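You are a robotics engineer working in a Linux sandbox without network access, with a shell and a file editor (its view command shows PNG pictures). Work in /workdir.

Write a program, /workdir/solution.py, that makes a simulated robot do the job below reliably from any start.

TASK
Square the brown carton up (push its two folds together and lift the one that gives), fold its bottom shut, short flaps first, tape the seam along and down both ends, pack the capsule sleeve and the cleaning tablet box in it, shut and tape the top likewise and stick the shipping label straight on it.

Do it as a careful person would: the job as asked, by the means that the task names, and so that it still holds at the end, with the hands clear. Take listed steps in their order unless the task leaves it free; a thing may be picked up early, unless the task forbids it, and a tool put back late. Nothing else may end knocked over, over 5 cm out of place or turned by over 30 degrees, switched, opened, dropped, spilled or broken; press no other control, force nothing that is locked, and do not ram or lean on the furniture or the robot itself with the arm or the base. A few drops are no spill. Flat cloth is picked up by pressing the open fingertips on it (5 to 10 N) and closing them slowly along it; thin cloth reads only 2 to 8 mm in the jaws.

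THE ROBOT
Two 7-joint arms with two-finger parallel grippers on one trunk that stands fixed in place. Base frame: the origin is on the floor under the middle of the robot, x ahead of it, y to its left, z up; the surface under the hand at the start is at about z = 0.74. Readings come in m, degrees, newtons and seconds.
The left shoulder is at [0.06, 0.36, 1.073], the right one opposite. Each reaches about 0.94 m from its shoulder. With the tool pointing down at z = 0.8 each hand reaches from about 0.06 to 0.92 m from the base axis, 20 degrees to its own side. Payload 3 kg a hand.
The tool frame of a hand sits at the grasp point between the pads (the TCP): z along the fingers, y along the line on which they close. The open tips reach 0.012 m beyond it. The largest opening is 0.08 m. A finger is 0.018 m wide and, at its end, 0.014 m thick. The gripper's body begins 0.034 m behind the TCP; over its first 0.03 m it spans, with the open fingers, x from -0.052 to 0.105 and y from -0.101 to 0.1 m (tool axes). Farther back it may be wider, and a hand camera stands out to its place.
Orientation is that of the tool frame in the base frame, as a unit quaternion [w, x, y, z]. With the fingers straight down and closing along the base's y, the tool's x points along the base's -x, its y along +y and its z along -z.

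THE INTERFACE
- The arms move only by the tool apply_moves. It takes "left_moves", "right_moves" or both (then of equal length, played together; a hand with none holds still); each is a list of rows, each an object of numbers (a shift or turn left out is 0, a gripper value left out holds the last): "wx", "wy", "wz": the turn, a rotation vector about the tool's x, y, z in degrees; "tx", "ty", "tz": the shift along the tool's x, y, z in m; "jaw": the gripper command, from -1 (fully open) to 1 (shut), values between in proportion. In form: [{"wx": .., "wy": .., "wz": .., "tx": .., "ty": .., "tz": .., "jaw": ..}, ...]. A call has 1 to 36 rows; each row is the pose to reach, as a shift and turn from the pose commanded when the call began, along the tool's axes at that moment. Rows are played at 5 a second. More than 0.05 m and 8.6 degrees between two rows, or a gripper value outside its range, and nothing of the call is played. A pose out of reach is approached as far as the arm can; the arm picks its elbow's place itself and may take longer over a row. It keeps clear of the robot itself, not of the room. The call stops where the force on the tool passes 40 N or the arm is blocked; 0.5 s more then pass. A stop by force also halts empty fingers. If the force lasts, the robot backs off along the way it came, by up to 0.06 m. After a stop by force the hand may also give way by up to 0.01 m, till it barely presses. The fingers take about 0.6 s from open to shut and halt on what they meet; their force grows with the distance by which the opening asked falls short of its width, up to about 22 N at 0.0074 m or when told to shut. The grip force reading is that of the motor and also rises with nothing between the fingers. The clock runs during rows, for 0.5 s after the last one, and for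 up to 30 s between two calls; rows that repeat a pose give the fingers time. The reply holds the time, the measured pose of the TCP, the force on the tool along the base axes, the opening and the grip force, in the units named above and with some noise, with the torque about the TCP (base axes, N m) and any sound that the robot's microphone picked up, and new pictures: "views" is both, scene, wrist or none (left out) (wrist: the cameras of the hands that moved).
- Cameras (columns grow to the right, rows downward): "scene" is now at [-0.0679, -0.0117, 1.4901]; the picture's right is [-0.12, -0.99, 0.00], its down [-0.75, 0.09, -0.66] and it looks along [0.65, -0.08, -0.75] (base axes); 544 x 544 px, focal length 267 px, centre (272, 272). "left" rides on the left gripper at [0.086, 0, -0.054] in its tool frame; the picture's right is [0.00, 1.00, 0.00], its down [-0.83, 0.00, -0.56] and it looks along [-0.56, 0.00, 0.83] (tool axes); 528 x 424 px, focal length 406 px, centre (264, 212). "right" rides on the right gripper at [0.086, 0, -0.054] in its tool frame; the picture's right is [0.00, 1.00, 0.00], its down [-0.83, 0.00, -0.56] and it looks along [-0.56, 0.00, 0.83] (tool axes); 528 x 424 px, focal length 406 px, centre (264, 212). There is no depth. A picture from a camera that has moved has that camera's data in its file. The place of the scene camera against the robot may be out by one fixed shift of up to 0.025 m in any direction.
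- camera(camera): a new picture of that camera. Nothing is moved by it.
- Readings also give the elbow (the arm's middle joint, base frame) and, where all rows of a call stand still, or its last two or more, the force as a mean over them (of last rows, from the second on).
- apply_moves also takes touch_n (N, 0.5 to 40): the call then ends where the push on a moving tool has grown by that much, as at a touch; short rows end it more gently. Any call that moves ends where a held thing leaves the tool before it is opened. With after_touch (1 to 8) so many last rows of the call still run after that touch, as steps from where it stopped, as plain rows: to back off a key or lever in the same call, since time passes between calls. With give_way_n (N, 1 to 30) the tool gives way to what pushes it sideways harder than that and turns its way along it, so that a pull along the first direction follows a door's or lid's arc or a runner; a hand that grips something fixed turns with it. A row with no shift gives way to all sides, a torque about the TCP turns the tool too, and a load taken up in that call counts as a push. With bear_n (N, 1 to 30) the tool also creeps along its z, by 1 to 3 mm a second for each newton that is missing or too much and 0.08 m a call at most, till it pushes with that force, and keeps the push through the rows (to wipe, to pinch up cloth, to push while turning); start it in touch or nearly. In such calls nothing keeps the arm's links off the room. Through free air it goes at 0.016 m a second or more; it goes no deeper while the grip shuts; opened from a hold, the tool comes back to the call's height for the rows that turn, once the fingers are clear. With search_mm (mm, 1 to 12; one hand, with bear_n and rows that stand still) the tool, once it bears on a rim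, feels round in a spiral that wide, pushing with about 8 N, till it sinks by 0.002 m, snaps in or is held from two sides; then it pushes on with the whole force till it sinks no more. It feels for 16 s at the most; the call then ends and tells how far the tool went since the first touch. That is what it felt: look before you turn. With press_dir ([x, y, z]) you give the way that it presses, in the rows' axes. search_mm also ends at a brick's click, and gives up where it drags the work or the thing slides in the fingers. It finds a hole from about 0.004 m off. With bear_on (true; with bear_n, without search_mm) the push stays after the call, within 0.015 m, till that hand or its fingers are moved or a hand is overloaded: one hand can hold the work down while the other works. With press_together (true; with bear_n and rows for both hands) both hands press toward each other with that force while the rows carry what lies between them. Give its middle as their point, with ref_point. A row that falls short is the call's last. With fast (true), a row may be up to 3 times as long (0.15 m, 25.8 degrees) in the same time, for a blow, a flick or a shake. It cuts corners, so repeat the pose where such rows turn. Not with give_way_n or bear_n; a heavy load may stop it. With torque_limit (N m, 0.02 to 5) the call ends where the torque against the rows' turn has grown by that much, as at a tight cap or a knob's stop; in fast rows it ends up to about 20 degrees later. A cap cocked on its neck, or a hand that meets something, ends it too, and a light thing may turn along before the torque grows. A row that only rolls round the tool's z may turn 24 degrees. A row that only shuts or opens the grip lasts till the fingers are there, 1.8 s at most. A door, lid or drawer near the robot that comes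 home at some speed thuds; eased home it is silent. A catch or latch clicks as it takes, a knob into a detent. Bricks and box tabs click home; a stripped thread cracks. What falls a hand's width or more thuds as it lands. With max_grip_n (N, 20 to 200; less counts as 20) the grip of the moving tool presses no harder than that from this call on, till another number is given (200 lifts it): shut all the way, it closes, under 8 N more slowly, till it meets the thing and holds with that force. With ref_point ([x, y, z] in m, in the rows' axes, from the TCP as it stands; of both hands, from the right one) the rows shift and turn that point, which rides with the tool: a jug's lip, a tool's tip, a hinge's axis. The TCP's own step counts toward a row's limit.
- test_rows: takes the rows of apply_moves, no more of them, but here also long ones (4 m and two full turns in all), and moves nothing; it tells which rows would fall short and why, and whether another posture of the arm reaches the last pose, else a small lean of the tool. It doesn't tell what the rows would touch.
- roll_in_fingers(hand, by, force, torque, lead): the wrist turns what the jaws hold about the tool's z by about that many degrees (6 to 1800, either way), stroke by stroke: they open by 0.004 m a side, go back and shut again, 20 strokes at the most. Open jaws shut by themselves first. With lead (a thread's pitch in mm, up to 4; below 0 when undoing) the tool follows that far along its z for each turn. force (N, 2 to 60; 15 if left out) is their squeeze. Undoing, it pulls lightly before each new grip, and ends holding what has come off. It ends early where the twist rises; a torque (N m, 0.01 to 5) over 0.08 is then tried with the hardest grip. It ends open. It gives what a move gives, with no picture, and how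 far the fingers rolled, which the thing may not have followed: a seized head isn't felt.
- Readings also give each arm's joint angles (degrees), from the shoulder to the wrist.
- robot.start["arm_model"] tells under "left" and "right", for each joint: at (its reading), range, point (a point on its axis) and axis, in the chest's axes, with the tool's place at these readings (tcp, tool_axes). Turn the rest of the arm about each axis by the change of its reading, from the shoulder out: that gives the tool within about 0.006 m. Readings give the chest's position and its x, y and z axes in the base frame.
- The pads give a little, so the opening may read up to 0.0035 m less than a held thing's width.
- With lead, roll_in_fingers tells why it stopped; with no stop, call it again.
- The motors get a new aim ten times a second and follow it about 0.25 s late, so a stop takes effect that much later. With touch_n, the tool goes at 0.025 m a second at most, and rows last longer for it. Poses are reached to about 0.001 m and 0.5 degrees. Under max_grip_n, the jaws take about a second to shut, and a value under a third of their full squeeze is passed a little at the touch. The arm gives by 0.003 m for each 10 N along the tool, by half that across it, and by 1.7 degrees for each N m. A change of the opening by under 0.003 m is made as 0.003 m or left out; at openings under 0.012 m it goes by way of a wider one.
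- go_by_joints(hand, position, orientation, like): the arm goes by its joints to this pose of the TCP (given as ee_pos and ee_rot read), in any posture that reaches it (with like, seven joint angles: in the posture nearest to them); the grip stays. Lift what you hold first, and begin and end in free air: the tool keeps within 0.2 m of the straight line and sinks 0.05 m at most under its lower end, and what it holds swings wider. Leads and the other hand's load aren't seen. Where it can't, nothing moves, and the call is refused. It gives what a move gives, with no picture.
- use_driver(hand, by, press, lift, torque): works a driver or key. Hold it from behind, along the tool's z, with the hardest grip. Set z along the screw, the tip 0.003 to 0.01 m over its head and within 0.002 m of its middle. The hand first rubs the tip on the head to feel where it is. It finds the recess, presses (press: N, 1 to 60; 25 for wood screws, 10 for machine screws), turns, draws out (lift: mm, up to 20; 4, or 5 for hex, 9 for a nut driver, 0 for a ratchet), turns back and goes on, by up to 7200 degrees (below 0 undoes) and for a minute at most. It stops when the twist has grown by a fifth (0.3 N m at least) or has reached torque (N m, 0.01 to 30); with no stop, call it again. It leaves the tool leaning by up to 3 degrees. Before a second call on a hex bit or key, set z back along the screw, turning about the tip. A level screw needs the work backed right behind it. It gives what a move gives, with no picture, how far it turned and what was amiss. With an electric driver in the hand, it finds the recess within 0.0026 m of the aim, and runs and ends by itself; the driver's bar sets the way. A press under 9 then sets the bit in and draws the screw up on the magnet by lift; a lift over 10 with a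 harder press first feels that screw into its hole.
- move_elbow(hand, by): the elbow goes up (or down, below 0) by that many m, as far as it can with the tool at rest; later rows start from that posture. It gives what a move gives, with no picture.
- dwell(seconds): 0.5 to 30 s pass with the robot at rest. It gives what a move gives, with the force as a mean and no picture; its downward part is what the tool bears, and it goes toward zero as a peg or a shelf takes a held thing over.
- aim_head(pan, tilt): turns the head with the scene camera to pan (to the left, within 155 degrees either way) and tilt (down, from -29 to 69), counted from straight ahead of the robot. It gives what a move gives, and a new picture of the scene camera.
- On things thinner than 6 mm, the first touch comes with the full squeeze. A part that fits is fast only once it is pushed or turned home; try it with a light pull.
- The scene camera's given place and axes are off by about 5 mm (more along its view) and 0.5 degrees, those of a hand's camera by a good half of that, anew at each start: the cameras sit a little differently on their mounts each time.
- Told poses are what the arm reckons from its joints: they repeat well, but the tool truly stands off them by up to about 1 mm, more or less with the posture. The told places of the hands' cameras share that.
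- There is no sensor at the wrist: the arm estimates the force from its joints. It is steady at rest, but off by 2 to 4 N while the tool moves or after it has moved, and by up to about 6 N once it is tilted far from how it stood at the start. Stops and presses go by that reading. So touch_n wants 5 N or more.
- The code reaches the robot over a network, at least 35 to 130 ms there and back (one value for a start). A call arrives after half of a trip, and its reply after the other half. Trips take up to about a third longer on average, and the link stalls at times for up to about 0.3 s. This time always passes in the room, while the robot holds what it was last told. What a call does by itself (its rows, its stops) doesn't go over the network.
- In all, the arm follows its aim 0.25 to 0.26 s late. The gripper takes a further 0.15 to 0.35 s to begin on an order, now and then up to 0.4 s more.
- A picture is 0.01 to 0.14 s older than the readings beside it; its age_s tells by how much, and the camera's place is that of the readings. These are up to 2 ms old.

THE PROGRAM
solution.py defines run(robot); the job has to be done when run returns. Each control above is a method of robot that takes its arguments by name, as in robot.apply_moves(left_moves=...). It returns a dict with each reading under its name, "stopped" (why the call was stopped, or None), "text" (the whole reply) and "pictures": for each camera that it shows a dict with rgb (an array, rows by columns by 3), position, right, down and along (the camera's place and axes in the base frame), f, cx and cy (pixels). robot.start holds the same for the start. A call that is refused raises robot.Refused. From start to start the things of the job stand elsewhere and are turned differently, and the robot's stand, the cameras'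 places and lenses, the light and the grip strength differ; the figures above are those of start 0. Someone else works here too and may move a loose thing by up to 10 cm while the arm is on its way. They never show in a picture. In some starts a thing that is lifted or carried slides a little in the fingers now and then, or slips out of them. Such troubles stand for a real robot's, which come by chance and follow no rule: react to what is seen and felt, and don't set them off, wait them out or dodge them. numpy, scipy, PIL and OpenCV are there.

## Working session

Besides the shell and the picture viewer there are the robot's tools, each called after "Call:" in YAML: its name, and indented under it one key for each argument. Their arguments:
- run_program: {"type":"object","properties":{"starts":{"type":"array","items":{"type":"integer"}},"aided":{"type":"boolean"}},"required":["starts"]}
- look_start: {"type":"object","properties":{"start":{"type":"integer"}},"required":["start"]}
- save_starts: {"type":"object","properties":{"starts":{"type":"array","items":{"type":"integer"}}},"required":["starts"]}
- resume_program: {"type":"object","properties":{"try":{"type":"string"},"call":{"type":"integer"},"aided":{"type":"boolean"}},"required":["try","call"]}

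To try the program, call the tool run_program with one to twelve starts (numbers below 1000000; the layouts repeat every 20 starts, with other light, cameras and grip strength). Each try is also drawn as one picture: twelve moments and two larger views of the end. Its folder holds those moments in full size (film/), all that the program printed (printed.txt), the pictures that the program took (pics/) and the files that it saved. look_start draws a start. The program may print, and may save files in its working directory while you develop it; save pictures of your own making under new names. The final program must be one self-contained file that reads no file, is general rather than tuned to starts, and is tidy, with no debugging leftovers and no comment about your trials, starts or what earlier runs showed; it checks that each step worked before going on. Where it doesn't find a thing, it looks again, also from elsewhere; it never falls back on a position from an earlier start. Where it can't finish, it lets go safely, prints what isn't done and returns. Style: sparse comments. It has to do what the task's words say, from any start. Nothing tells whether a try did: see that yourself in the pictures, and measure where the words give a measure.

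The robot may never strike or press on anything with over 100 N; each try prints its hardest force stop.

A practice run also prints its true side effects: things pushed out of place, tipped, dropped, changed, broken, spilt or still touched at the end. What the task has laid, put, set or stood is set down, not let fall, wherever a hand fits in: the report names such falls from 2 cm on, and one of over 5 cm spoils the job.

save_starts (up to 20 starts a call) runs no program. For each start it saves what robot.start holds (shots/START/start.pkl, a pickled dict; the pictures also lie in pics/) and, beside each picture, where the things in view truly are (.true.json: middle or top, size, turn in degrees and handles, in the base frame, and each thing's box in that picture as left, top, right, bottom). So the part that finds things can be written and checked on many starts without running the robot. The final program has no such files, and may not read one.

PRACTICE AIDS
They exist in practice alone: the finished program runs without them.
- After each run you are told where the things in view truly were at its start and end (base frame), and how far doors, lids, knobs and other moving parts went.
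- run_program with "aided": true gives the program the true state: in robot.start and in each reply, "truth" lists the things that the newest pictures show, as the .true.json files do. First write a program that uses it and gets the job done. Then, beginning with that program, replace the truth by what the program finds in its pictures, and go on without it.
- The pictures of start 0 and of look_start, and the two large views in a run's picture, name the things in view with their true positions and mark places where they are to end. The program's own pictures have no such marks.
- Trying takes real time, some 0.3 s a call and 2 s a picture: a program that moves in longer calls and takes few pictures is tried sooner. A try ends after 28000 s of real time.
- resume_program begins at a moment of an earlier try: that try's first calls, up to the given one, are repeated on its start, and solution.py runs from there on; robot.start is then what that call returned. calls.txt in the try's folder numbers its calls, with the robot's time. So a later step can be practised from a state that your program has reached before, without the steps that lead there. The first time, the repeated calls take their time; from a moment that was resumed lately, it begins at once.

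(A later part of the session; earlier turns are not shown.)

```bash
cd /workdir && cat src/f_job.py
```

```text
SHAPES = {CARTON: flat_shape, GUN: gun_shape, LABEL: label_shape,
          SLEEVE: partial(goods_shape, SLEEVE), TABLETS: partial(goods_shape, TABLETS)}
FLAP_STATES = ((0, 0), (85, 0), (85, 50), (90, 90), (0, -64), (85, -64))
Load = collections.namedtuple("Load", "name least_gap place way_back like", defaults=[None])
Step = collections.namedtuple("Step", "what do check ready", defaults=[lambda: None, None])


class Job:
    def __init__(self, robot):
        self.robot, self.bot = robot, Bot(robot)
        self.lenses = {camera: Lens() for camera in HANDS}
        self.places, self.shapes, self.edge, self.clutter, self.bench = {}, {}, 0.0, None, None
        self.held, self.blocked, self.doubted = {}, set(), np.zeros(3)
        self.seen, self.strips, self.peeling = None, [], None
        self.gun_load, self.gun_retreat, self.gun_shift = None, [], 0.0

    def picture(self, camera):
        return self.robot.camera(camera=camera)["pictures"][camera]

    def view(self, camera):
        self.seen = View(self.picture(camera), self.lenses[camera], self.edge, self.bot.gap(camera))
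        return self.seen

    def home(self, hands=(R, L)):
        for h in hands:
            if np.linalg.norm(self.bot.aim[h][0] - HOME[h][0]) > 0.01:
                self.bot.enter({h: [HOME[h]]})

    def alone(self, h, poses, gap):
        self.home([OTHER[h]])
        self.bot.enter({h: poses}, {h: gap})

    def look(self, target, distance, lean=20):
        h = L if target[1] > (-0.2 if target[0] < 0.55 else -0.03) else R
        h = OTHER[h] if h in self.held else h
        self.alone(h, [view_pose(h, target, distance, lean)], 0.08)
        return self.view(h)

    def search(self, name, shape, views):
        """Looks for a thing in these views and, while it isn't found, at the best guess and all over the table."""
        spots, guessing = [(0.45, -0.05), (0.5, -0.4), (0.5, 0.3), (0.65, -0.1)], False
        while True:
            match, place = max((view.search(name, shape) for view in views), key=lambda result: result[0])
            if match > 0.5:
                return place
            guessing = match > 0.3 and not guessing
            if not (guessing or spots):
                raise Failed(f"the {name} wasn't found")
            x, y = place[:2] if guessing else spots.pop(0)
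            views = [self.look(V(min(x, 0.7), y, TABLE), 0.42)]

    def locate(self, name, shape=None, extras=((),), play=0, near=None):
        """A close look at a thing. Gives its place, then the shape's arguments: one of extras, refined if it has play."""
        shape, place = shape or SHAPES[name], self.places[name] if near is None else near
        for lean in (20, 20, 30, 12):
            corners = placed(np.vstack(shape(*extras[0])), place)
            middle, span = (corners.max(0) + corners.min(0)) / 2, np.ptp(corners, axis=0)
            view = self.look(middle, 0.25 + 0.5 * span[2] + 0.3 * span[1], lean)
            fitted, match = view.fit(name, shape, [(*place, *extra) for extra in extras], (0.016, 0.016, 6, *[play] * len(extras[0])))
            self.note(name, fitted, match)
            if match > 0.65 and np.linalg.norm(fitted[:2] - place[:2]) < 0.04:
                self.places[name], self.shapes[name] = fitted[:3], shape(*fitted[3:])
                return fitted
            place = fitted[:3] if match > 0.65 else self.search(name, partial(shape, *extras[0]), [view])
        raise Failed(f"the {name} doesn't look as it should")

    def confirm(self, name, h, slack=(0.014, 0.014, 10)):
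        """A last look from right beside a thing. A place that was looked at anew after a doubt is trusted."""
        place = self.places[name]
        fitted, match = self.view(h).fit(name, lambda: self.shapes[name], [place], (0.006, 0.006, 3), 4, whole=False)
        self.note("confirm", name[:3], (fitted - place) * (1000, 1000, 1), match)
        if (match < 0.5 or np.any(abs(fitted - place) > slack)) and np.any(abs(self.doubted - place) > slack):
            self.doubted = place
            raise Failed(f"the {name} seems to have been moved")

    def note(self, *a):
        pass

    def see_tube(self, far=0.121):
        if abs(self.locate(CARTON, lambda lean: tube_shape(lean, far), [(0,)], 16)[3]) > 12:
            raise Failed("the carton isn't square")

    def see_flaps(self, z, short, long, goods=()):
        """Checks the standing carton, and puts it back on its spot if it has strayed."""
        find = partial(self.locate, CARTON, partial(box_shape, z), sorted(FLAP_STATES, key=lambda state: state != (short, long)))
        place, angles = np.split(find(), [3])
        if np.any(np.sign(angles) != np.sign((short, long))):
            raise Failed("the flaps don't stand as they should")
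        if np.any(abs(place - self.bench) > (0.016, 0.016, 6)):
            self.flip((z, z, 0.035 * Z, 0))
            find()
        for name in goods:
            if not self.seen.holds(name, self.places[CARTON]):
                raise Failed(f"the {name} isn't in the carton")

    def see_tape(self, z):
        self.see_flaps(z, 90, 90)
        place = self.places[CARTON]
        self.bot.enter({h: [on(place, end_view(h, z))] for h in HANDS})
        contrast = [self.view(h).tape_contrast(place, SIDE[h], z + HALF[2] - 0.033) for h in HANDS]
        self.note("tails", tuple(contrast))
        if min(contrast) < 0.14 and self.strips.count(z) < 3:
            raise Failed("the tape doesn't run down both ends")

    def room(self, *names, extra=()):
        return Room(self.clutter, *extra, *(solid(BODIES[name], self.places[name]) for name in names))

    def both(self, place, pose, values):
        self.bot.play({h: [on(place, pose(h, v)) for v in values] for h in HANDS})

    def survey(self):
        self.bot.enter({h: [LOOKOUT[h]] for h in HANDS}, {h: 0.08 for h in HANDS})
        pictures = {h: [self.picture(h)] for h in HANDS}
        self.bot.move_all({h: [rolled(LOOKOUT[h], -SIDE[h] * a) for a in (15, 30, 45)] for h in HANDS})
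        for h in HANDS:
            pictures[h].append(self.picture(h))
            self.lenses[h].calibrate(pictures[h], self.bot.gap(h))
        starts = sum((View(pictures[h][0], self.lenses[h]).table_starts() for h in HANDS), [])
        if len(starts) < 5:
            raise Failed("the table's edge wasn't found")
        self.edge = float(np.percentile(starts, 25))
        views = [View(pictures[h][i], self.lenses[h], self.edge) for i in (0, 1) for h in HANDS]
        self.places = {name: self.search(name, shape, views) for name, shape in SHAPES.items()}
        self.clutter = clutter(views[:2], self.places)

    def choose_flat(self, *fixed):
        return choose_flat(self.room(GUN, LABEL, *fixed), self.room(*SIZE), self.edge, self.places[CARTON], self.bench)

    def plan_path(self):
        """Chooses the carton's spot. Gives the points that it and the hands pass on the way there, and at work there."""
        self.bench = choose_bench(self.room(GUN, LABEL), self.room(*SIZE), self.edge)
        return opening_sweeps(self.places[CARTON], self.choose_flat(), self.bench) + bench_sweeps(self.bench)

    def make_room(self):
        """Sets things aside if they lie in the carton's path, or could not be taken once it stands."""
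        sweeps, gun, room = self.plan_path(), self.places[GUN], self.room(CARTON, *SIZE)
        shifts = [x - gun[0] for x in (0.48, 0.46, 0.44) if x > gun[0] + 0.05 and room.clearance(placed(GUN_POINTS, (x, *gun[1:]))) > 0.012]
        if self.gun_load or shifts and not self.gun_shift and crowding(self.room(GUN, LABEL), sweeps) > 0.02:
            self.locate(GUN)
            self.take_gun(*shifts[:1])
            self.put_gun_down()
            sweeps = self.plan_path()
        passed = np.vstack([*sweeps, placed(hand_points([GUN_GRASP], 0.05), self.places[GUN])])
        for name, others in ((TABLETS, ()), (SLEEVE, (TABLETS,))):
            later = self.room(GUN, LABEL, *others, extra=[solid(OPEN_CARTON, self.bench)])
            now = self.room(*(other for other in self.places if other != name))
            in_the_way = Room(solid(BODIES[name], self.places[name])).clearance(passed) < 0.014
            way = None if in_the_way else first_in_reach(name, packings(name, self.places[name], later, self.bench), self.bot.arms)
            if way is None or way.roll or way.cramped > 0.02:
                way = self.take_goods(name, parkings(name, self.locate(name), now, later, Room(traced(passed)), self.edge))
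                self.set_down(way.hand, way.goal, *way.onward[:-1])

    def check_held(self, h):
        name, least_gap, *_ = self.held[h]
        if self.bot.gap(h) < least_gap or "left the tool" in str(self.bot.last["stopped"]):
            del self.held[h]
            self.places[name] = V(*self.bot.pose(h)[0][:2], self.places[name][2])
            raise Failed(f"the {name} slipped out")

    def set_down(self, h, place, *poses):
        *over, pose = poses
        self.bot.move(h, *over, shifted(pose, 0.05 * Z), shifted(pose, 0.025 * Z))
        self.check_held(h)
        self.bot.creep(h, pose, touch_n=10)
        self.check_held(h)
        self.bot.jaws(h, self.bot.gap(h) + 0.024)
        self.places[self.held.pop(h).name], self.gun_load = place, None
        self.bot.move(h, shifted(pose, 0.05 * Z), over[-1])

    def take_goods(self, name, ways):
        way = first_in_reach(name, (way for way in ways if (way.hand, way.lean, way.roll) not in self.blocked), self.bot.arms)
        if way is None:
            raise Failed(f"the {name} is out of reach")
        bot, h, (pose, lifted) = self.bot, way.hand, taking_poses(name, way)
        self.note("take", h, str(way.end.round(2)), way.lean, way.roll, way.cramped, "" if way.goal is None else str(way.goal.round(2)))
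        self.alone(h, [shifted(pose, 0.07 * Z), pose, lifted, *way.onward], SIZE[name][1] + 0.022)
        self.confirm(name, h)
        self.blocked.add((h, way.lean, way.roll))
        bot.lower(h, pose)
        self.blocked.clear()
        for width in SIZE[name][1:]:
            bot.jaws(h, width - 0.005)
            if bot.gap(h) > width - 0.003:
                break
        self.held[h] = Load(name, width - 0.0035, way.end, (lifted, pose))
        self.note("grip", bot.gap(h), bot.last[h + "_finger_force"])
        bot.move(h, shifted(pose, 0.02 * Z), lifted)
        self.check_held(h)
        return way

    def slide_carton(self):
        for height in (0.0085, 0.0075, 0.007, 0.0065):
            start = self.locate(CARTON)
            flat = self.choose_flat(*SIZE)
            if np.linalg.norm((flat - start) * (1, 1, 0.003)) < 0.012:
                return
            h = L if start[1] + flat[1] > -0.1 else R
            over, press = (touch(V(0, 0, TABLE + z), down(), -Z, 0.08) for z in (0.03, height))
            self.alone(h, [on(start, over), on(flat, press)], 0.08)
            self.confirm(CARTON, h)
            self.bot.creep(h, on(start, press), touch_n=20)
            self.bot.play({h: path(self.bot.aim[h], [on(flat, press)], 0.008, 2)})
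            self.bot.move(h, on(flat, over), raised(on(flat, over), 0.95))
            self.places[CARTON] = flat
        self.locate(CARTON)

    def square(self):
        self.slide_carton()
        bot, place = self.bot, self.places[CARTON]
        K = axes(place)[1]
        outside = {h: shifted(on(place, square_pose(h, 2)), K @ Y * SIDE[h] * 0.012) for h in HANDS}
        bot.enter({h: [shifted(outside[h], 0.012 * Z), *(on(place, square_pose(h, a)) for a in (45, 90))] for h in (R, L)}, {L: 0.0, R: 0.046})
        self.confirm(CARTON, L, (0.05, 0.015, 6))
        bot.creep(L, shifted(outside[L], 0.003 * Z), step=0.002)
        bot.creep(L, shifted(outside[L], -0.005 * Z), step=0.0005, touch_n=6)
        error = np.clip(bot.pose(L)[0][2] + 0.0015 - outside[L][0][2], -0.002, 0.003) * Z

        def pose(h, a, press=0.003):
            return shifted(square_pose(h, a, push, press), error * (h == L))

        bot.move_all({L: [shifted(outside[L], error)], R: [outside[R]]}, step=0.005)
        push, rest = 0.0, bot.force(R)
        bot.creep(L, on(place, pose(L, 2)))
        for push in steps(-0.003, 0.03, 0.003):
            bot.creep(R, on(place, pose(R, 2)))
            if (rest - bot.force(R)) @ K @ Y > 18:
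                break
        else:
            raise Failed("the fingers missed the folds")
        self.note("push", error[2], push, rest - bot.force(R))
        self.both(place, pose, steps(2, 131, 4))
        bot.dwell(25)
        bot.play({R: [on(place, pose(R, a, 0.001)) for a in steps(131, 94.5, 4)]})
        bot.creep(R, shifted(bot.aim[R], K @ V(0, -0.012, 0.008)), step=0.002)
        bot.move_all({h: [shifted(bot.aim[h], K @ V(0, SIDE[h] * 0.03, 0.1))] for h in HANDS})
        self.places[CARTON] = place + (*K[:2, 1] * 0.01, 0)

    def flip(self, flip):
        start, end = self.places[CARTON], lying_place(self.bench) if flip[1] == LYING else self.bench

        def pose(h, k, lift=0.0, out=-0.002):
            return on(part_way(start, end, k), flip_pose(h, flip, k, lift, out))

        def play(values):
            self.bot.play({h: [pose(h, *v) for v in values] for h in HANDS})

        self.bot.enter({h: [pose(h, 0, 0.08, 0.045), pose(h, 0), pose(h, 0.3, 0.015), pose(h, 0.6, 0.015), pose(h, 1)] for h in (R, L)},
                       {h: 0.0 for h in HANDS})
        self.confirm(CARTON, L)
        self.bot.move_all({h: [pose(h, 0, 0, 0.0185)] for h in HANDS})
        play([(0, 0, out) for out in (0.0125, 0.0075, 0.0035, 0.0015, 0, -0.002, -0.002)])
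        play([(0, lift) for lift in (0.002, 0.006, 0.011, 0.015)] + [(k * k * (3 - 2 * k), 0.015) for k in steps(0, 1, 1 / 25)]
             + [(1, lift) for lift in (0.011, 0.007, 0.004, 0.002, 0.0005, 0)])
        play([(1, 0, out) for out in (0.0005, 0.0035, 0.0115, 0.0215)] + [(1, up, 0.0215 + up / 4) for up in steps(0, 0.16, 0.04)])
        self.places[CARTON] = V(*end)

    def bend(self, pose, angles, gap, seconds, away, hover=0.015):
        """Both hands bend two opposite flaps together, so that the carton stays put, and hold them till the creases set."""
        bot, place, (start, limit, back) = self.bot, self.places[CARTON], angles
        bot.enter({h: [on(place, shifted(pose(h, start, hover), 0.03 * Z)), *(on(place, pose(h, a)) for a in (start, 10, 90, limit))]
                   for h in (R, L)}, {h: gap for h in HANDS})
        self.confirm(CARTON, L)
        bot.move_all({h: [on(place, pose(h, start, hover))] for h in HANDS}, step=0.015)
        self.both(place, lambda h, off: pose(h, start, off), hover * V(0.66, 0.33, 0.13, 0))
        self.both(place, pose, [*steps(start, -10, 4)] * (start < -10) + [*steps(max(start, -10), 40, 2.8), *steps(40, limit, 4.5)])
        bot.dwell(seconds)
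        self.both(place, pose, steps(limit, back, 5))
        bot.move_all({h: [shifted(bot.aim[h], axes(place)[1] @ (away * (SIDE[h], SIDE[h], 1)))] for h in HANDS})

    def fold_short_flaps(self, z):
        self.bend(partial(short_pose, z), (0, 152 if z == UPSIDE_DOWN else 139, 65), 0.08, 25, V(0, 0.05, 0.13))

    def fold_long_flaps(self, z):
        self.bend(partial(long_pose, z), (0 if z == UPSIDE_DOWN else -75, 92, 30), 0.06, 20, V(-0.03, 0, 0.1))

    def spread_flaps(self):
        self.bend(partial(spread_pose, UPRIGHT), (0, 115, 45), 0.06, 3, 0.1 * Z, 0.008)

    def gun_way(self, place):
        """The poses down to the gun, and the posture that they need if it lies close to the shoulder."""
        pose = on(place, GUN_GRASP)
        way = [shifted(pose, V(max(0.04, 0.49 - pose[0][0]), 0, 0.24)), shifted(pose, 0.05 * Z), pose]
        return way, ELBOW_OUT if self.bot.arms[R].posture(way)[1] < 9 else None

    def take_gun(self, shift=0.0):
        """Picks the gun up. It is to be put down again this far ahead of where it lay."""
        bot, ((high, above, pose), like) = self.bot, self.gun_way(self.places[GUN])
        bot.enter({R: [high, above, pose]}, {R: 0.05}, like)
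        bot.move(R, above)
        self.confirm(GUN, R)
        bot.lower(R, pose)
        bot.jaws(R, 0.0)
        if self.gun_load is None:
            self.gun_shift += shift
            place = self.places[GUN] + shift * X
            way, like = self.gun_way(place)
            self.gun_load = Load(GUN, 0.015, place, way[::2], like)
        self.held[R] = self.gun_load
        bot.move(R, above, high)
        self.check_held(R)

    def put_gun_down(self):
        if self.gun_load.like:
            self.bot.enter({R: self.gun_load.way_back}, like=self.gun_load.like)
        self.set_down(R, self.gun_load.place, *self.gun_load.way_back)

    def tape(self, z):
        """The left hand holds the flaps down; the gun rolls up the left end, along the seam and down the right end."""
        bot, place, end, slid = self.bot, self.places[CARTON], HALF[1], 0.0

        def holding(along, *ups):
            return [on(place, hold_pose(z, along, up)) for up in ups]

        def roll(points):
            bot.heard = ""
            bot.play({R: [on(place, gun_pose(z, *point, slid=slid)) for point in points]})
            self.note("roll", bot.force(R), bot.heard)
            self.check_held(R)
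            return bot.heard

        self.locate(GUN)
        self.home([R])
        bot.enter({L: holding(-0.053, 0.13, 0)}, like=WRIST_CLEAR)
        self.confirm(CARTON, L)
        bot.move(L, *holding(-0.053, 0.055), gap=0.08)
        bot.creep(L, *holding(-0.053, 0.02))
        bot.creep(L, *holding(-0.053, -0.004), gap=0.06)
        self.note("hold", bot.last["left_joint angles"], bot.force(L), bot.last["right_finger_force"])
        self.take_gun(-self.gun_shift * (z == UPRIGHT))
        detour = [on(place, pose) for pose in gun_detour(z)]
        bot.move(R, *detour)
        self.gun_retreat = detour[-2::-1]
        self.note("gun", bot.last["right_joint angles"], bot.last["right_finger_force"])
        press = np.interp(bot.last["right_finger_force"], (24, 40), (0.005, 0.002)) + 0.003 * self.strips.count(z)
        for deep in press + V(0, 0.003, 0.006, 0.009):
            rise = [(end - deep - LEAN * press * ramp(up, -0.045, 0) + 0.005 * ramp(up, 0, 0.015), up) for up in steps(-0.045, 0.027, 0.0036)]
            if "rip" in roll([(end + out - deep, -0.045) for out in steps(0.03, 0, 0.003)] + rise[:7]) and "rip" in roll(rise[7:]):
                break
            bot.move(R, shifted(bot.aim[R], 0.04 * Y), detour[-1], step=0.01)
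        else:
            raise Failed("the tape didn't take")
        roll([(end - s - deep, 0.027) for s in (0.005, 0.01)] + [(end - 0.01 - deep, 0.025)])
        rest = bot.force(R)[2]
        for up in steps(0.025, 0, 0.0015):
            bot.play({R: [on(place, gun_pose(z, end - 0.01 - deep, up))]})
            if bot.force(R)[2] > rest + 7:
                slid = up - 0.012
                break
        self.note("slid", slid, bot.force(R)[2] - rest)
        if "rip" not in roll([(end - s, 0.0095) for s in steps(0.01 + deep, 0.05, 0.003)]):
            raise Failed("the tape didn't take")
        bot.creep(L, *holding(-0.053, 0.02), step=0.005)
        bot.move(L, on(place, shifted(hold_pose(z, -0.05, 0.04), -0.11 * X)))
        self.gun_retreat = [on(place, gun_pose(z, -end - 0.13, 0.05, -110))]
        roll([(end - s, 0.0095, np.interp(s, (0.05, 0.19), (-85, -130))) for s in steps(0.05, 0.2, 0.006)])
        bot.move(L, *holding(0.04, 0.04, 0.008))
        bot.creep(L, *holding(0.04, -0.003))
        roll([(-end - out, 0.0095, -130) for out in steps(-0.007, 0.024, 0.004)]
             + [(-end - 0.024, 0.0095 - 0.0145 * k, -130 - 30 * k) for k in steps(0, 1, 0.15)]
             + [(-end - out, -0.005, -160) for out in steps(0.024, 0.004 - press / 2, 0.003)])
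        roll([(-end - 0.004 + press / 2, up, -160) for up in steps(-0.005, -0.042, 0.004)])
        if "snap" not in roll([(-end - out, -0.042, np.interp(out, (0.02, 0.06), (-160, -141))) for out in steps(0.004, 0.13, 0.008)]):
            raise Failed("the tape wasn't cut")
        self.strips.append(z)
        bot.move_all({R: self.gun_retreat, L: holding(0.04, 0.1)})
        self.gun_retreat = []
        self.put_gun_down()

    def pack(self, name, others):
        bot, place = self.bot, self.places[CARTON]
        if self.seen.holds(name, place):
            return
        room = self.room(GUN, LABEL, *others, extra=[solid(OPEN_CARTON, place)])
        way = self.take_goods(name, packings(name, self.locate(name), room, place))
        h, (*over, inside) = way.hand, way.onward
        bot.move(h, *over)
        self.check_held(h)
        bot.lower(h, inside, 0.015)
        bot.jaws(h, self.held.pop(h).least_gap + 0.0095)
        bot.move(h, shifted(bot.aim[h], 0.03 * Z), raised(bot.aim[h], 1.0), step=0.025)

    def take_label(self):
        bot, label, place = self.bot, self.locate(LABEL), self.places[CARTON]
        room = self.room(GUN, extra=[solid(box_shape(UPRIGHT), place)])
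        h, swing, pitch = self.peeling = choose_peeling(label, place, room, bot.arms, self.blocked)
        self.note("peel", *self.peeling)
        _, before, *bent, peeled, lifted = poses = peel_poses(h, swing, label, pitch)
        self.blocked.add(self.peeling)
        bot.enter({L: [ASIDE]} if h == R else {R: [HOME[R]]})
        bot.enter({h: poses}, {h: 0.045})
        self.blocked.clear()
        self.confirm(LABEL, h)
        bot.move(h, before)
        bot.move(h, bent[0], step=0.01)
        bot.play({h: bent + bent[-1:] * 5}, {h: [*np.linspace(0.045, 0.014, len(bent))] + [0.0] * 5})
        self.held[h] = Load(LABEL, -1, label, (lifted, bent[-1]))
        bot.creep(h, peeled)
        bot.move(h, lifted, step=0.012)

    def stick_label(self):
        if not self.held:
            self.take_label()
        bot, place, (h, swing, _) = self.bot, self.places[CARTON], self.peeling
        *laying, free, away = poses = lay_poses(h, swing, place)
        other = OTHER[h]

        def dab(along, *ups):
            return [on(place, dab_pose(other, along, up)) for up in ups]

        bot.enter({h: poses})
        bot.enter({other: dab(0.11, 0.12) + dab(0.035, 0) + dab(-0.05, 0)}, {other: 0.03})
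        bot.creep(h, *laying)
        bot.move(other, *dab(0.02, 0.02))
        bot.creep(other, *dab(0.02, -0.004))
        del self.held[h]
        bot.jaws(h, 0.012)
        bot.creep(h, free, step=0.002)
        bot.move(h, away)
        self.home([h])
        for along in (0.02, 0.047, 0.0, -0.02, -0.047):
            bot.creep(other, *dab(along, 0.006, -0.004, -0.004, 0.006))
        bot.move(other, raised(bot.aim[other], 1.0))

    def see_label(self):
        place = self.places[CARTON]
        goal = V(*placed(LABEL_ACROSS * X, place)[:2], place[2] + 90)
        off = self.locate(LABEL, partial(label_shape, UPRIGHT + HALF[2]), near=goal) - goal
        if np.linalg.norm(off[:2]) > 0.03 or abs(wrap(off[2], 180)) > 8:
            raise Failed("the label isn't straight on the carton")

    def withdraw(self, keep=None):
        """Lifts the hands off the work, puts back what they hold, and takes them home."""
        bot, retreat, self.gun_retreat = self.bot, self.gun_retreat, []
        calmly = partial(contextlib.suppress, Failed, self.robot.Refused)
        bot.sync(*HANDS)
        for h in list(self.held):
            with calmly():
                self.check_held(h)
        if retreat:
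            with calmly():
                bot.move(R, shifted(bot.aim[R], 0.02 * Z), *retreat, step=0.02)
        for h in sorted(HANDS, key=lambda h: -bot.aim[h][0][2]):
            back = shifted(bot.aim[h], 0.02 * Z - 0.015 * bot.aim[h][1][:, 2])
            if back[0][2] < 1.03:
                with calmly():
                    bot.move(h, back, levelled(back), step=0.02)
        for h in sorted(HANDS, key=lambda h: h not in self.held):
            with calmly():
                if h in self.held and self.held[h].name != keep:
                    *_, place, way_back, like = self.held[h]
                    bot.enter({h: way_back}, like=like)
                    self.set_down(h, place, *way_back)
            with calmly():
                self.home([h])

    def steps(self):
        flaps, bottom, top = partial(partial, self.see_flaps), UPSIDE_DOWN, UPRIGHT
        return [Step("look the table over", self.survey),
                Step("make room", self.make_room),
                Step("square the carton up", self.square, self.see_tube),
                Step("stand it bottom up", partial(self.flip, FLIPS[0]), flaps(bottom, 0, 0)),
                Step("fold the bottom's short flaps", partial(self.fold_short_flaps, bottom), flaps(bottom, 85, 0)),
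                Step("fold the bottom's long flaps", partial(self.fold_long_flaps, bottom), flaps(bottom, 85, 50)),
                Step("tape the bottom", partial(self.tape, bottom), partial(self.see_tape, bottom), flaps(bottom, 85, 50)),
                Step("lay the carton on its side", partial(self.flip, FLIPS[1]), partial(self.see_tube, HALF[2])),
                Step("stand it upright", partial(self.flip, FLIPS[2]), flaps(top, 0, 0)),
                Step("spread the top's long flaps", self.spread_flaps, flaps(top, 0, -64)),
                Step("pack the capsule sleeve", partial(self.pack, SLEEVE, [TABLETS]), flaps(top, 0, -64, [SLEEVE])),
                Step("pack the tablet box", partial(self.pack, TABLETS, []), flaps(top, 0, -64, SIZE)),
                Step("fold the top's short flaps", partial(self.fold_short_flaps, top), flaps(top, 85, -64)),
                Step("fold the top's long flaps", partial(self.fold_long_flaps, top), flaps(top, 85, 50)),
                Step("tape the top", partial(self.tape, top), partial(self.see_tape, top), flaps(top, 85, 50)),
                Step("stick the label on", self.stick_label, self.see_label)]

    def carry_out(self, before, step):
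        """Does a step. After a trouble it looks whether the step before still stands, else whether this one came off."""
        for attempt in range(5):
            try:
                if attempt and not self.passes(step.ready or before.check):
                    step.check()
                    return True
                step.do()
                step.check()
                return True
            except (Failed, self.robot.Refused) as trouble:
                print(f"Trouble in the step '{step.what}': {trouble}")
                self.note("trouble")
                self.withdraw(keep=LABEL)
        return False

    def passes(self, check):
        with contextlib.suppress(Failed):
            check()
            return True
        return False
```

```bash
cd /workdir && cat src/a_base.py src/b_motion.py src/g_run.py
```

```text
import collections
import contextlib
import itertools
from functools import partial

import cv2
import numpy as np
from scipy import ndimage
from scipy.spatial.transform import Rotation, Slerp

X, Y, Z = np.eye(3)
L, R = "left", "right"
HANDS = (L, R)
SIDE, OTHER = {L: 1, R: -1}, {L: R, R: L}
TABLE, MIDDLE = 0.74, -0.08

# A place is (x, y, yaw). The carton's x runs across its seam, its y along it.
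HALF = np.array([0.0735, 0.1035, 0.0528])
FLAP = 0.071
UPSIDE_DOWN, LYING, UPRIGHT = TABLE + 0.121, TABLE + 0.0735, TABLE + 0.053
SLEEVE, TABLETS, GUN, LABEL, CARTON = "capsule sleeve", "tablet box", "tape gun", "label", "carton"
SIZE = {SLEEVE: (0.15, 0.04, 0.04), TABLETS: (0.11, 0.045, 0.035)}
LABEL_HALF, LABEL_Z, LABEL_ACROSS = (0.057, 0.038), TABLE + 0.075, 0.028


class Failed(Exception):
    pass


class FellShort(Failed):
    pass


def V(*a):
    return np.array(a, float)


def unit(v):
    return np.asarray(v, float) / np.linalg.norm(v)


def rot(axis, degrees):
    x, y, z = axis
    k, a = np.array([[0, -z, y], [z, 0, -x], [-y, x, 0]]), np.radians(degrees)
    return np.eye(3) + np.sin(a) * k + (1 - np.cos(a)) * k @ k


def frame(z, x):
    z = unit(z)
    x = unit(x - z * (x @ z))
    return np.column_stack([x, np.cross(z, x), z])


def down(yaw=0.0):
    return rot(Z, yaw) @ np.diag([-1.0, 1.0, -1.0])


def turn_between(a, b):
    return np.degrees(np.arccos(np.clip((np.trace(a.T @ b) - 1) / 2, -1, 1)))


def wrap(angle, period=360):
    return (angle + period / 2) % period - period / 2


def ramp(x, a, b):
    return float(np.clip((x - a) / (b - a), 0, 1))


def steps(a, b, size):
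    return np.linspace(a, b, int(np.ceil(abs(b - a) / size)) + 1)[1:]


def part_way(a, b, k):
    return np.asarray(a) + (np.asarray(b) - a) * k


def axes(place, z=0.0):
    return V(place[0], place[1], z), rot(Z, place[2])


def placed(points, place):
    origin, K = axes(place)
    return origin + points @ K.T


def shifted(pose, by):
    return pose[0] + by, pose[1]


def block(xs, ys, zs):
    return np.array(list(itertools.product(xs, ys, zs)), float)


class Arm:
    """Kinematics, to choose postures that keep the elbow up and the joints off their limits."""

    def __init__(self, model, chest):
        self.q0 = np.radians(model["at"])
        self.low, self.high = np.radians(model["range"]).T
        self.low[3] = max(self.low[3], np.radians(35))
        self.points = np.array(model["point"]) + chest
        self.axes = np.array([unit(a) for a in model["axis"]])
        self.tcp = np.array(model["tcp"]) + chest
        self.tool = Rotation.from_matrix(np.array(model["tool_axes"]).T).as_matrix()

    def forward(self, q):
        r, t, points, spins = np.eye(3), np.zeros(3), [], []
        for point, axis, angle in zip(self.points, self.axes, np.degrees(q - self.q0)):
            points.append(r @ point + t)
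            spins.append(r @ axis)
            m = rot(spins[-1], angle)
            r, t = m @ r, m @ (t - points[-1]) + points[-1]
        p = r @ self.tcp + t
        return p, r @ self.tool, np.vstack([np.cross(spins, p - points).T, 0.3 * np.transpose(spins)])

    def solve(self, pose, q, rounds):
        for _ in range(rounds):
            at, tool, jac = self.forward(q)
            miss = np.r_[pose[0] - at, 0.3 * Rotation.from_matrix(pose[1] @ tool.T).as_rotvec()]
            if np.linalg.norm(miss) < 3e-4:
                break
            dq = jac.T @ np.linalg.solve(jac @ jac.T + 1e-4 * np.eye(6), miss)
            q = np.clip(q + dq * min(1, 0.4 / abs(dq).max()), self.low, self.high)
        return q, np.linalg.norm(miss)

    def follow(self, poses, q):
        """The least distance from a joint limit along the poses, in degrees, and the last posture."""
        least = 180.0
        for pose in poses[:1] + path(poses[0], poses[1:], 0.07, 16):
            q, miss = self.solve(pose, q, 12)
            least = min(least, np.degrees(np.minimum(q - self.low, self.high - q)).min() - 1000 * miss)
            if least < -10:
                break
        return least, q

    def posture(self, poses):
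        """A natural posture at poses[0] from which the arm can follow them all, and its margin."""
        found = []
        for twist, roll in itertools.product((0, 70, -70), (-150, -45, 60)):
            q = np.radians([20, 10, 0, 130, twist, 60, roll])
            for _ in range(3):
                q[2] = 0
                q, miss = self.solve(poses[0], q, 15)
            if all(abs(q - other).max() > 0.3 for other in found):
                found.append(q)
        margins = [self.follow(poses, q)[0] for q in found]
        costs = [abs(q[2]) + abs(q[0]) / 2 + max(0, abs(q[4]) - 1.8) + max(0, -q[5]) / 2 - min(m, 20) / 50 + 3 * (m < 0)
                 for q, m in zip(found, margins)]
        return found[np.argmin(costs)], margins[np.argmin(costs)]

    def leading_to(self, poses, like, joint):
        """The posture at poses[0] from which the arm gets to the last pose with one joint as in `like`."""
        q = np.radians(like)
        for _ in range(10):
            q[joint] = np.radians(like[joint])
            q = self.solve(poses[-1], q, 15)[0]
        return self.follow(poses[::-1], q)[::-1]


def between(a, b, shares):
    turns = Slerp([0, 1], Rotation.from_matrix([a[1], b[1]]))(shares).as_matrix()
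    return [(a[0] + (b[0] - a[0]) * k, r) for k, r in zip(shares, turns)]


def path(start, poses, step, turn=8.0):
    out = []
    for a, b in zip([start, *poses], poses):
        n = int(max(np.linalg.norm(b[0] - a[0]) / step, turn_between(a[1], b[1]) / turn) + 0.99)
        out += between(a, b, np.linspace(0, 1, n + 1)[1:]) if n else []
    return out or list(poses[-1:])


def levelled(pose):
    """The pose at a height for travelling: over the things, with the wrist under the lamp."""
    return V(*pose[0][:2], np.clip(pose[0][2], 1.03, 1.06)), pose[1]


class Bot:
    def __init__(self, robot):
        self.robot, self.last, self.heard = robot, robot.start, ""
        self.arms = {h: Arm(robot.start["arm_model"][h], np.array(robot.start["chest position"])) for h in HANDS}
        self.aim = {h: self.pose(h) for h in HANDS}

    def pose(self, h):
        w, x, y, z = self.last[h + "_ee_rot"]
        return V(*self.last[h + "_ee_pos"]), Rotation.from_quat([x, y, z, w]).as_matrix()

    def force(self, h):
        return V(*self.last[h + "_contact_force"])

    def joints(self, h):
        return np.radians(self.last[h + "_joint angles"])

    def gap(self, h):
        return self.last[h + "_finger_gap"]

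    def sync(self, *hands):
        self.aim.update({h: self.pose(h) for h in hands})

    def take(self, reply, touching=False):
        self.last = reply
        self.heard += " ".join(line for line in reply["text"].split("\n") if "heard" in line)
        if reply["stopped"]:
            self.sync(*HANDS)
            if not touching:
                raise Failed(f"the arm was stopped: {reply['stopped']}")

    def rows(self, h, poses, gaps):
        at, tool = self.aim[h]
        rows = []
        for (p, r), gap in zip(poses, gaps):
            move = (*tool.T @ (p - at), *np.degrees(Rotation.from_matrix(tool.T @ r).as_rotvec()))
            rows.append(dict(zip(("tx", "ty", "tz", "wx", "wy", "wz"), map(float, move))))
            if gap is not None:
                rows[-1]["jaw"] = float(np.clip(1 - gap / 0.04, -1, 1))
        return rows

    def play(self, paths, gaps=None, **options):
        """Plays one pose a row for each hand in paths; gaps holds an opening, or one for each row."""
        count = max(map(len, paths.values()))
        paths = {h: poses + poses[-1:] * (count - len(poses)) for h, poses in paths.items()}
        gaps = {h: np.broadcast_to((gaps or {}).get(h), count) for h in paths}
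        for i in range(0, count, 36):
            moves = {h + "_moves": self.rows(h, poses[i:i + 36], gaps[h][i:]) for h, poses in paths.items()}
            self.aim.update({h: poses[i:i + 36][-1] for h, poses in paths.items()})
            self.take(self.robot.apply_moves(**moves, **options), "touch_n" in options)
            if self.last["stopped"]:
                return
            for h in paths:
                (p, r), (aim, tool) = self.pose(h), self.aim[h]
                if np.linalg.norm(p - aim) > 0.015 or turn_between(r, tool) > 6:
                    self.sync(*HANDS)
                    raise FellShort(f"the {h} arm fell short")

    def creep(self, h, *poses, step=0.004, gap=None, **options):
        self.play({h: path(self.aim[h], poses, step)}, {h: gap}, **options)

    def lower(self, h, pose, slack=0.004):
        self.creep(h, pose, step=0.005, touch_n=10)
        if np.linalg.norm(self.aim[h][0] - pose[0]) > slack:
            raise Failed(f"the {h} hand met something")

    def move_all(self, routes, gaps=None, step=0.045):
        paths = {}
        for h, poses in routes.items():
            *early, before, end = [self.aim[h]] + path(self.aim[h], poses, step)
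            paths[h] = (early + [before])[1:] + between(before, end, (0.6, 0.9, 1.0))
        self.play(paths, gaps)

    def move(self, h, *poses, step=0.045, gap=None):
        self.move_all({h: poses}, {h: gap}, step)

    def jaws(self, h, gap):
        self.play({h: [self.aim[h]] * 6}, {h: gap})

    def dwell(self, seconds):
        self.take(self.robot.dwell(seconds=seconds))

    def turn_joints(self, h, pose, posture):
        x, y, z, w = Rotation.from_matrix(pose[1]).as_quat().tolist()
        try:
            reply = self.robot.go_by_joints(hand=h, position=pose[0].tolist(), orientation=[w, x, y, z], like=np.degrees(posture).tolist())
        except self.robot.Refused:
            way = [self.arms[h].forward(part_way(self.joints(h), posture, k)) for k in steps(0, 0.9, 0.1)]
            return self.move(h, *map(levelled, way), pose)
        self.aim[h] = pose
        self.take(reply)

    def drawn_in(self, h, pose, posture):
        """The pose moved toward the arm's own shoulder as far as this posture allows, and the posture there."""
        x, y, _ = pose[0]
        for share in (1, 0.6, 0.3, 0):
            near = shifted(pose, share * V(min(0, 0.5 - x), SIDE[h] * max(0, 0.2 - SIDE[h] * (y - MIDDLE)), 0))
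            slack, q = self.arms[h].follow([pose, near], posture)
            if slack > 5:
                break
        return near, q

    def enter(self, routes, gaps=None, like=None):
        """Takes each hand over the things to the first of its poses, in a posture that suits them all."""
        ways = {}
        for h in sorted(routes, key=lambda h: abs(self.aim[h][0][1] - MIDDLE)):
            arm, poses = self.arms[h], [levelled(routes[h][0]), *routes[h]]
            best, margin = arm.posture(poses) if like is None else arm.leading_to(poses, *like)
            aside, posture = self.drawn_in(h, poses[0], best)
            way = [levelled(self.aim[h])] + [aside] * (len(routes) > 1)
            on_the_way, q = arm.follow([self.aim[h], *way, poses[0]], self.joints(h))
            if on_the_way < 2 or abs(q - best).max() > (0.1 if like else 0.35) or arm.follow(poses, q)[0] < min(15, margin - 2):
                with contextlib.suppress(FellShort):
                    self.move(h, way[0])
                    if way[0][0][0] > 0.52:
                        self.move(h, self.drawn_in(h, way[0], self.joints(h))[0])
                self.turn_joints(h, aside, posture)
                way = []
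            elif len(routes) > 1:
                self.move(h, *way)
                way = []
            ways[h] = way + poses[:2]
        self.move_all(ways, gaps)


def run(robot):
    job = Job(robot)
    plan, done = job.steps(), 0
    try:
        while done < len(plan) and job.carry_out(plan[max(0, done - 1)], plan[done]):
            done += 1
    finally:
        job.withdraw()
        print("Not done: " + "; ".join(step.what for step in plan[done:]) if done < len(plan) else "The job is done.")
```

Call:
resume_program:
  try: "114_start413"
  call: 268
  aided: true

```text
start 413: the program ran to its end; ended at 853 s after 57 calls; force stops 0; side effects: capsule sleeve was let fall 2 cm into its place; cleaning tablet box was let fall 3 cm into its place; picture: runs/115_start413/film.png
truly, at the start (base frame, m): capsule sleeve middle [0.613, -0.055, 0.76], turned -119.0 degrees; brown carton inside top [0.347, -0.037, 0.813], turned -100.0 degrees; cleaning tablet box middle [0.622, -0.233, 0.757], turned -96.0 degrees; shipping label middle [0.516, 0.185, 0.815], turned -80.0 degrees; long dark post middle [0.565, 0.355, 0.832], turned -90.0 degrees; label feeder middle [0.542, 0.19, 0.777], turned -80.0 degrees; long dark post middle [0.565, 0.405, 0.832], turned -90.0 degrees; short pale post middle [0.565, 0.455, 0.818], turned -90.0 degrees; red tape gun middle [0.429, -0.45, 0.769], turned 16.0 degrees; brass thumb nut middle [0.485, 0.36, 0.75], turned -90.0 degrees; post rack middle [0.565, 0.43, 0.758], turned -90.0 degrees; brown carton back top flap middle [0.451, -0.198, 0.751], turned to 0.0 degrees (shut 90.0, open 0.0); brass thumb nut middle [0.485, 0.415, 0.75], turned -90.0 degrees; short pale post middle [0.565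, 0.505, 0.818], turned -90.0 degrees; brown carton left top flap middle [0.478, -0.03, 0.748], turned to 0.0 degrees (shut 90.0, open 0.0); leaflet middle [0.802, -0.075, 0.873], turned -85.0 degrees
truly, at the end (base frame, m): brown carton middle [0.52, -0.129, 0.792], turned -90.0 degrees; shipping label middle [0.516, 0.185, 0.815], turned -80.0 degrees; brown carton left top flap middle [0.448, -0.063, 0.839], turned to 90.0 degrees (shut 90.0, open 0.0); brown carton right top flap middle [0.449, -0.195, 0.839], turned to 90.0 degrees (shut 90.0, open 0.0); brown carton left wall middle [0.448, -0.027, 0.792], turned to 89.8 degrees (shut 90.0, open 0.0); brown carton right wall middle [0.448, -0.231, 0.792], turned to 89.8 degrees (shut 90.0, open 0.0); brown carton back top flap middle [0.412, -0.129, 0.843], turned to 90.3 degrees (shut 90.0, open 0.0); brown carton front top flap middle [0.485, -0.129, 0.843], turned to 90.3 degrees (shut 90.0, open 0.0); red tape gun middle [0.434, -0.449, 0.769], turned 17.0 degrees; brown carton back wall middle [0.377, -0.129, 0.792], turned to 90.2 degrees (shut 90.0, open 0.0); label feeder middle [0.542, 0.19, 0.777], turned -80.0 degrees; long dark post middle [0.565, 0.355, 0.832], turned -90.0 degrees; brass thumb nut middle [0.485, 0.36, 0.75], turned -90.0 degrees; leaflet middle [0.802, -0.075, 0.873], turned -85.0 degrees; long dark post middle [0.565, 0.405, 0.832], turned -90.0 degrees; folded orange t-shirt middle [0.472, -0.685, 0.791], turned -90.0 degrees
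truly, parts that move: brown carton back top flap turns from 90 (shut) to 0 (open) degrees: 0 at the start, -111.5 to 90.3 on the way, 90.3 at the end; brown carton left top flap turns from 90 (shut) to 0 (open) degrees: 0 at the start, -0.1 to 135.8 on the way, 90 at the end; brown carton back wall turns from 90 (shut) to 0 (open) degrees: 178 at the start, 48 to 178 on the way, 90.2 at the end; brown carton back bottom flap turns from 90 (shut) to 0 (open) degrees: 0 at the start, 0 to 90.4 on the way, 90 at the end; brown carton left wall turns from 90 (shut) to 0 (open) degrees: 2 at the start, 2 to 132 on the way, 89.8 at the end; brown carton left bottom flap turns from 90 (shut) to 0 (open) degrees: 0 at the start, -0.1 to 150.8 on the way, 89.7 at the end; brown carton front bottom flap turns from 90 (shut) to 0 (open) degrees: 0 at the start, 0 to 90.3 on the way, 90 at the end; brown carton front top flap turns from 90 (shut) to 0 (open) degrees: 42.6 at the start, 42.6 to 90.3 on the way, 90.3 at the end
14 tape the top t0 c268
  tap 0.346 -0.492 [16.3] m0.84 err -1 -0 0.3 
  confirm car [-4 2 1] 0.7770
  hold [ 82 36 -23 116 41  5 -19] [-1 -1 10] 0.1000
  confirm tap [2 0 0] 0.7781
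  gun [ 18 52 23 69 26 120 48] 21.5000
  roll [-5 5 -7] heard: rip
  roll [-4 0 -7] heard: rip
  roll [-4 2 -4] 
  slid -0.0017 8.3000
  roll [-6 4 8] heard: rip, rip
  roll [-4 2 0] heard: rip, rip, rip, rip
  roll [-4 -6 -6] heard: rip
  roll [-3 -4 -4] heard: rip, rip, snap, rip
  roll [-4 3 -6] heard: snap
  car 0.449 -0.129 [ 0.9 90.  90. ] m0.96 err 1 0 0.6 bb90 bt90 bw90 lb90 lt90 lw90
  tails [0.423 0.215]
END 15
```

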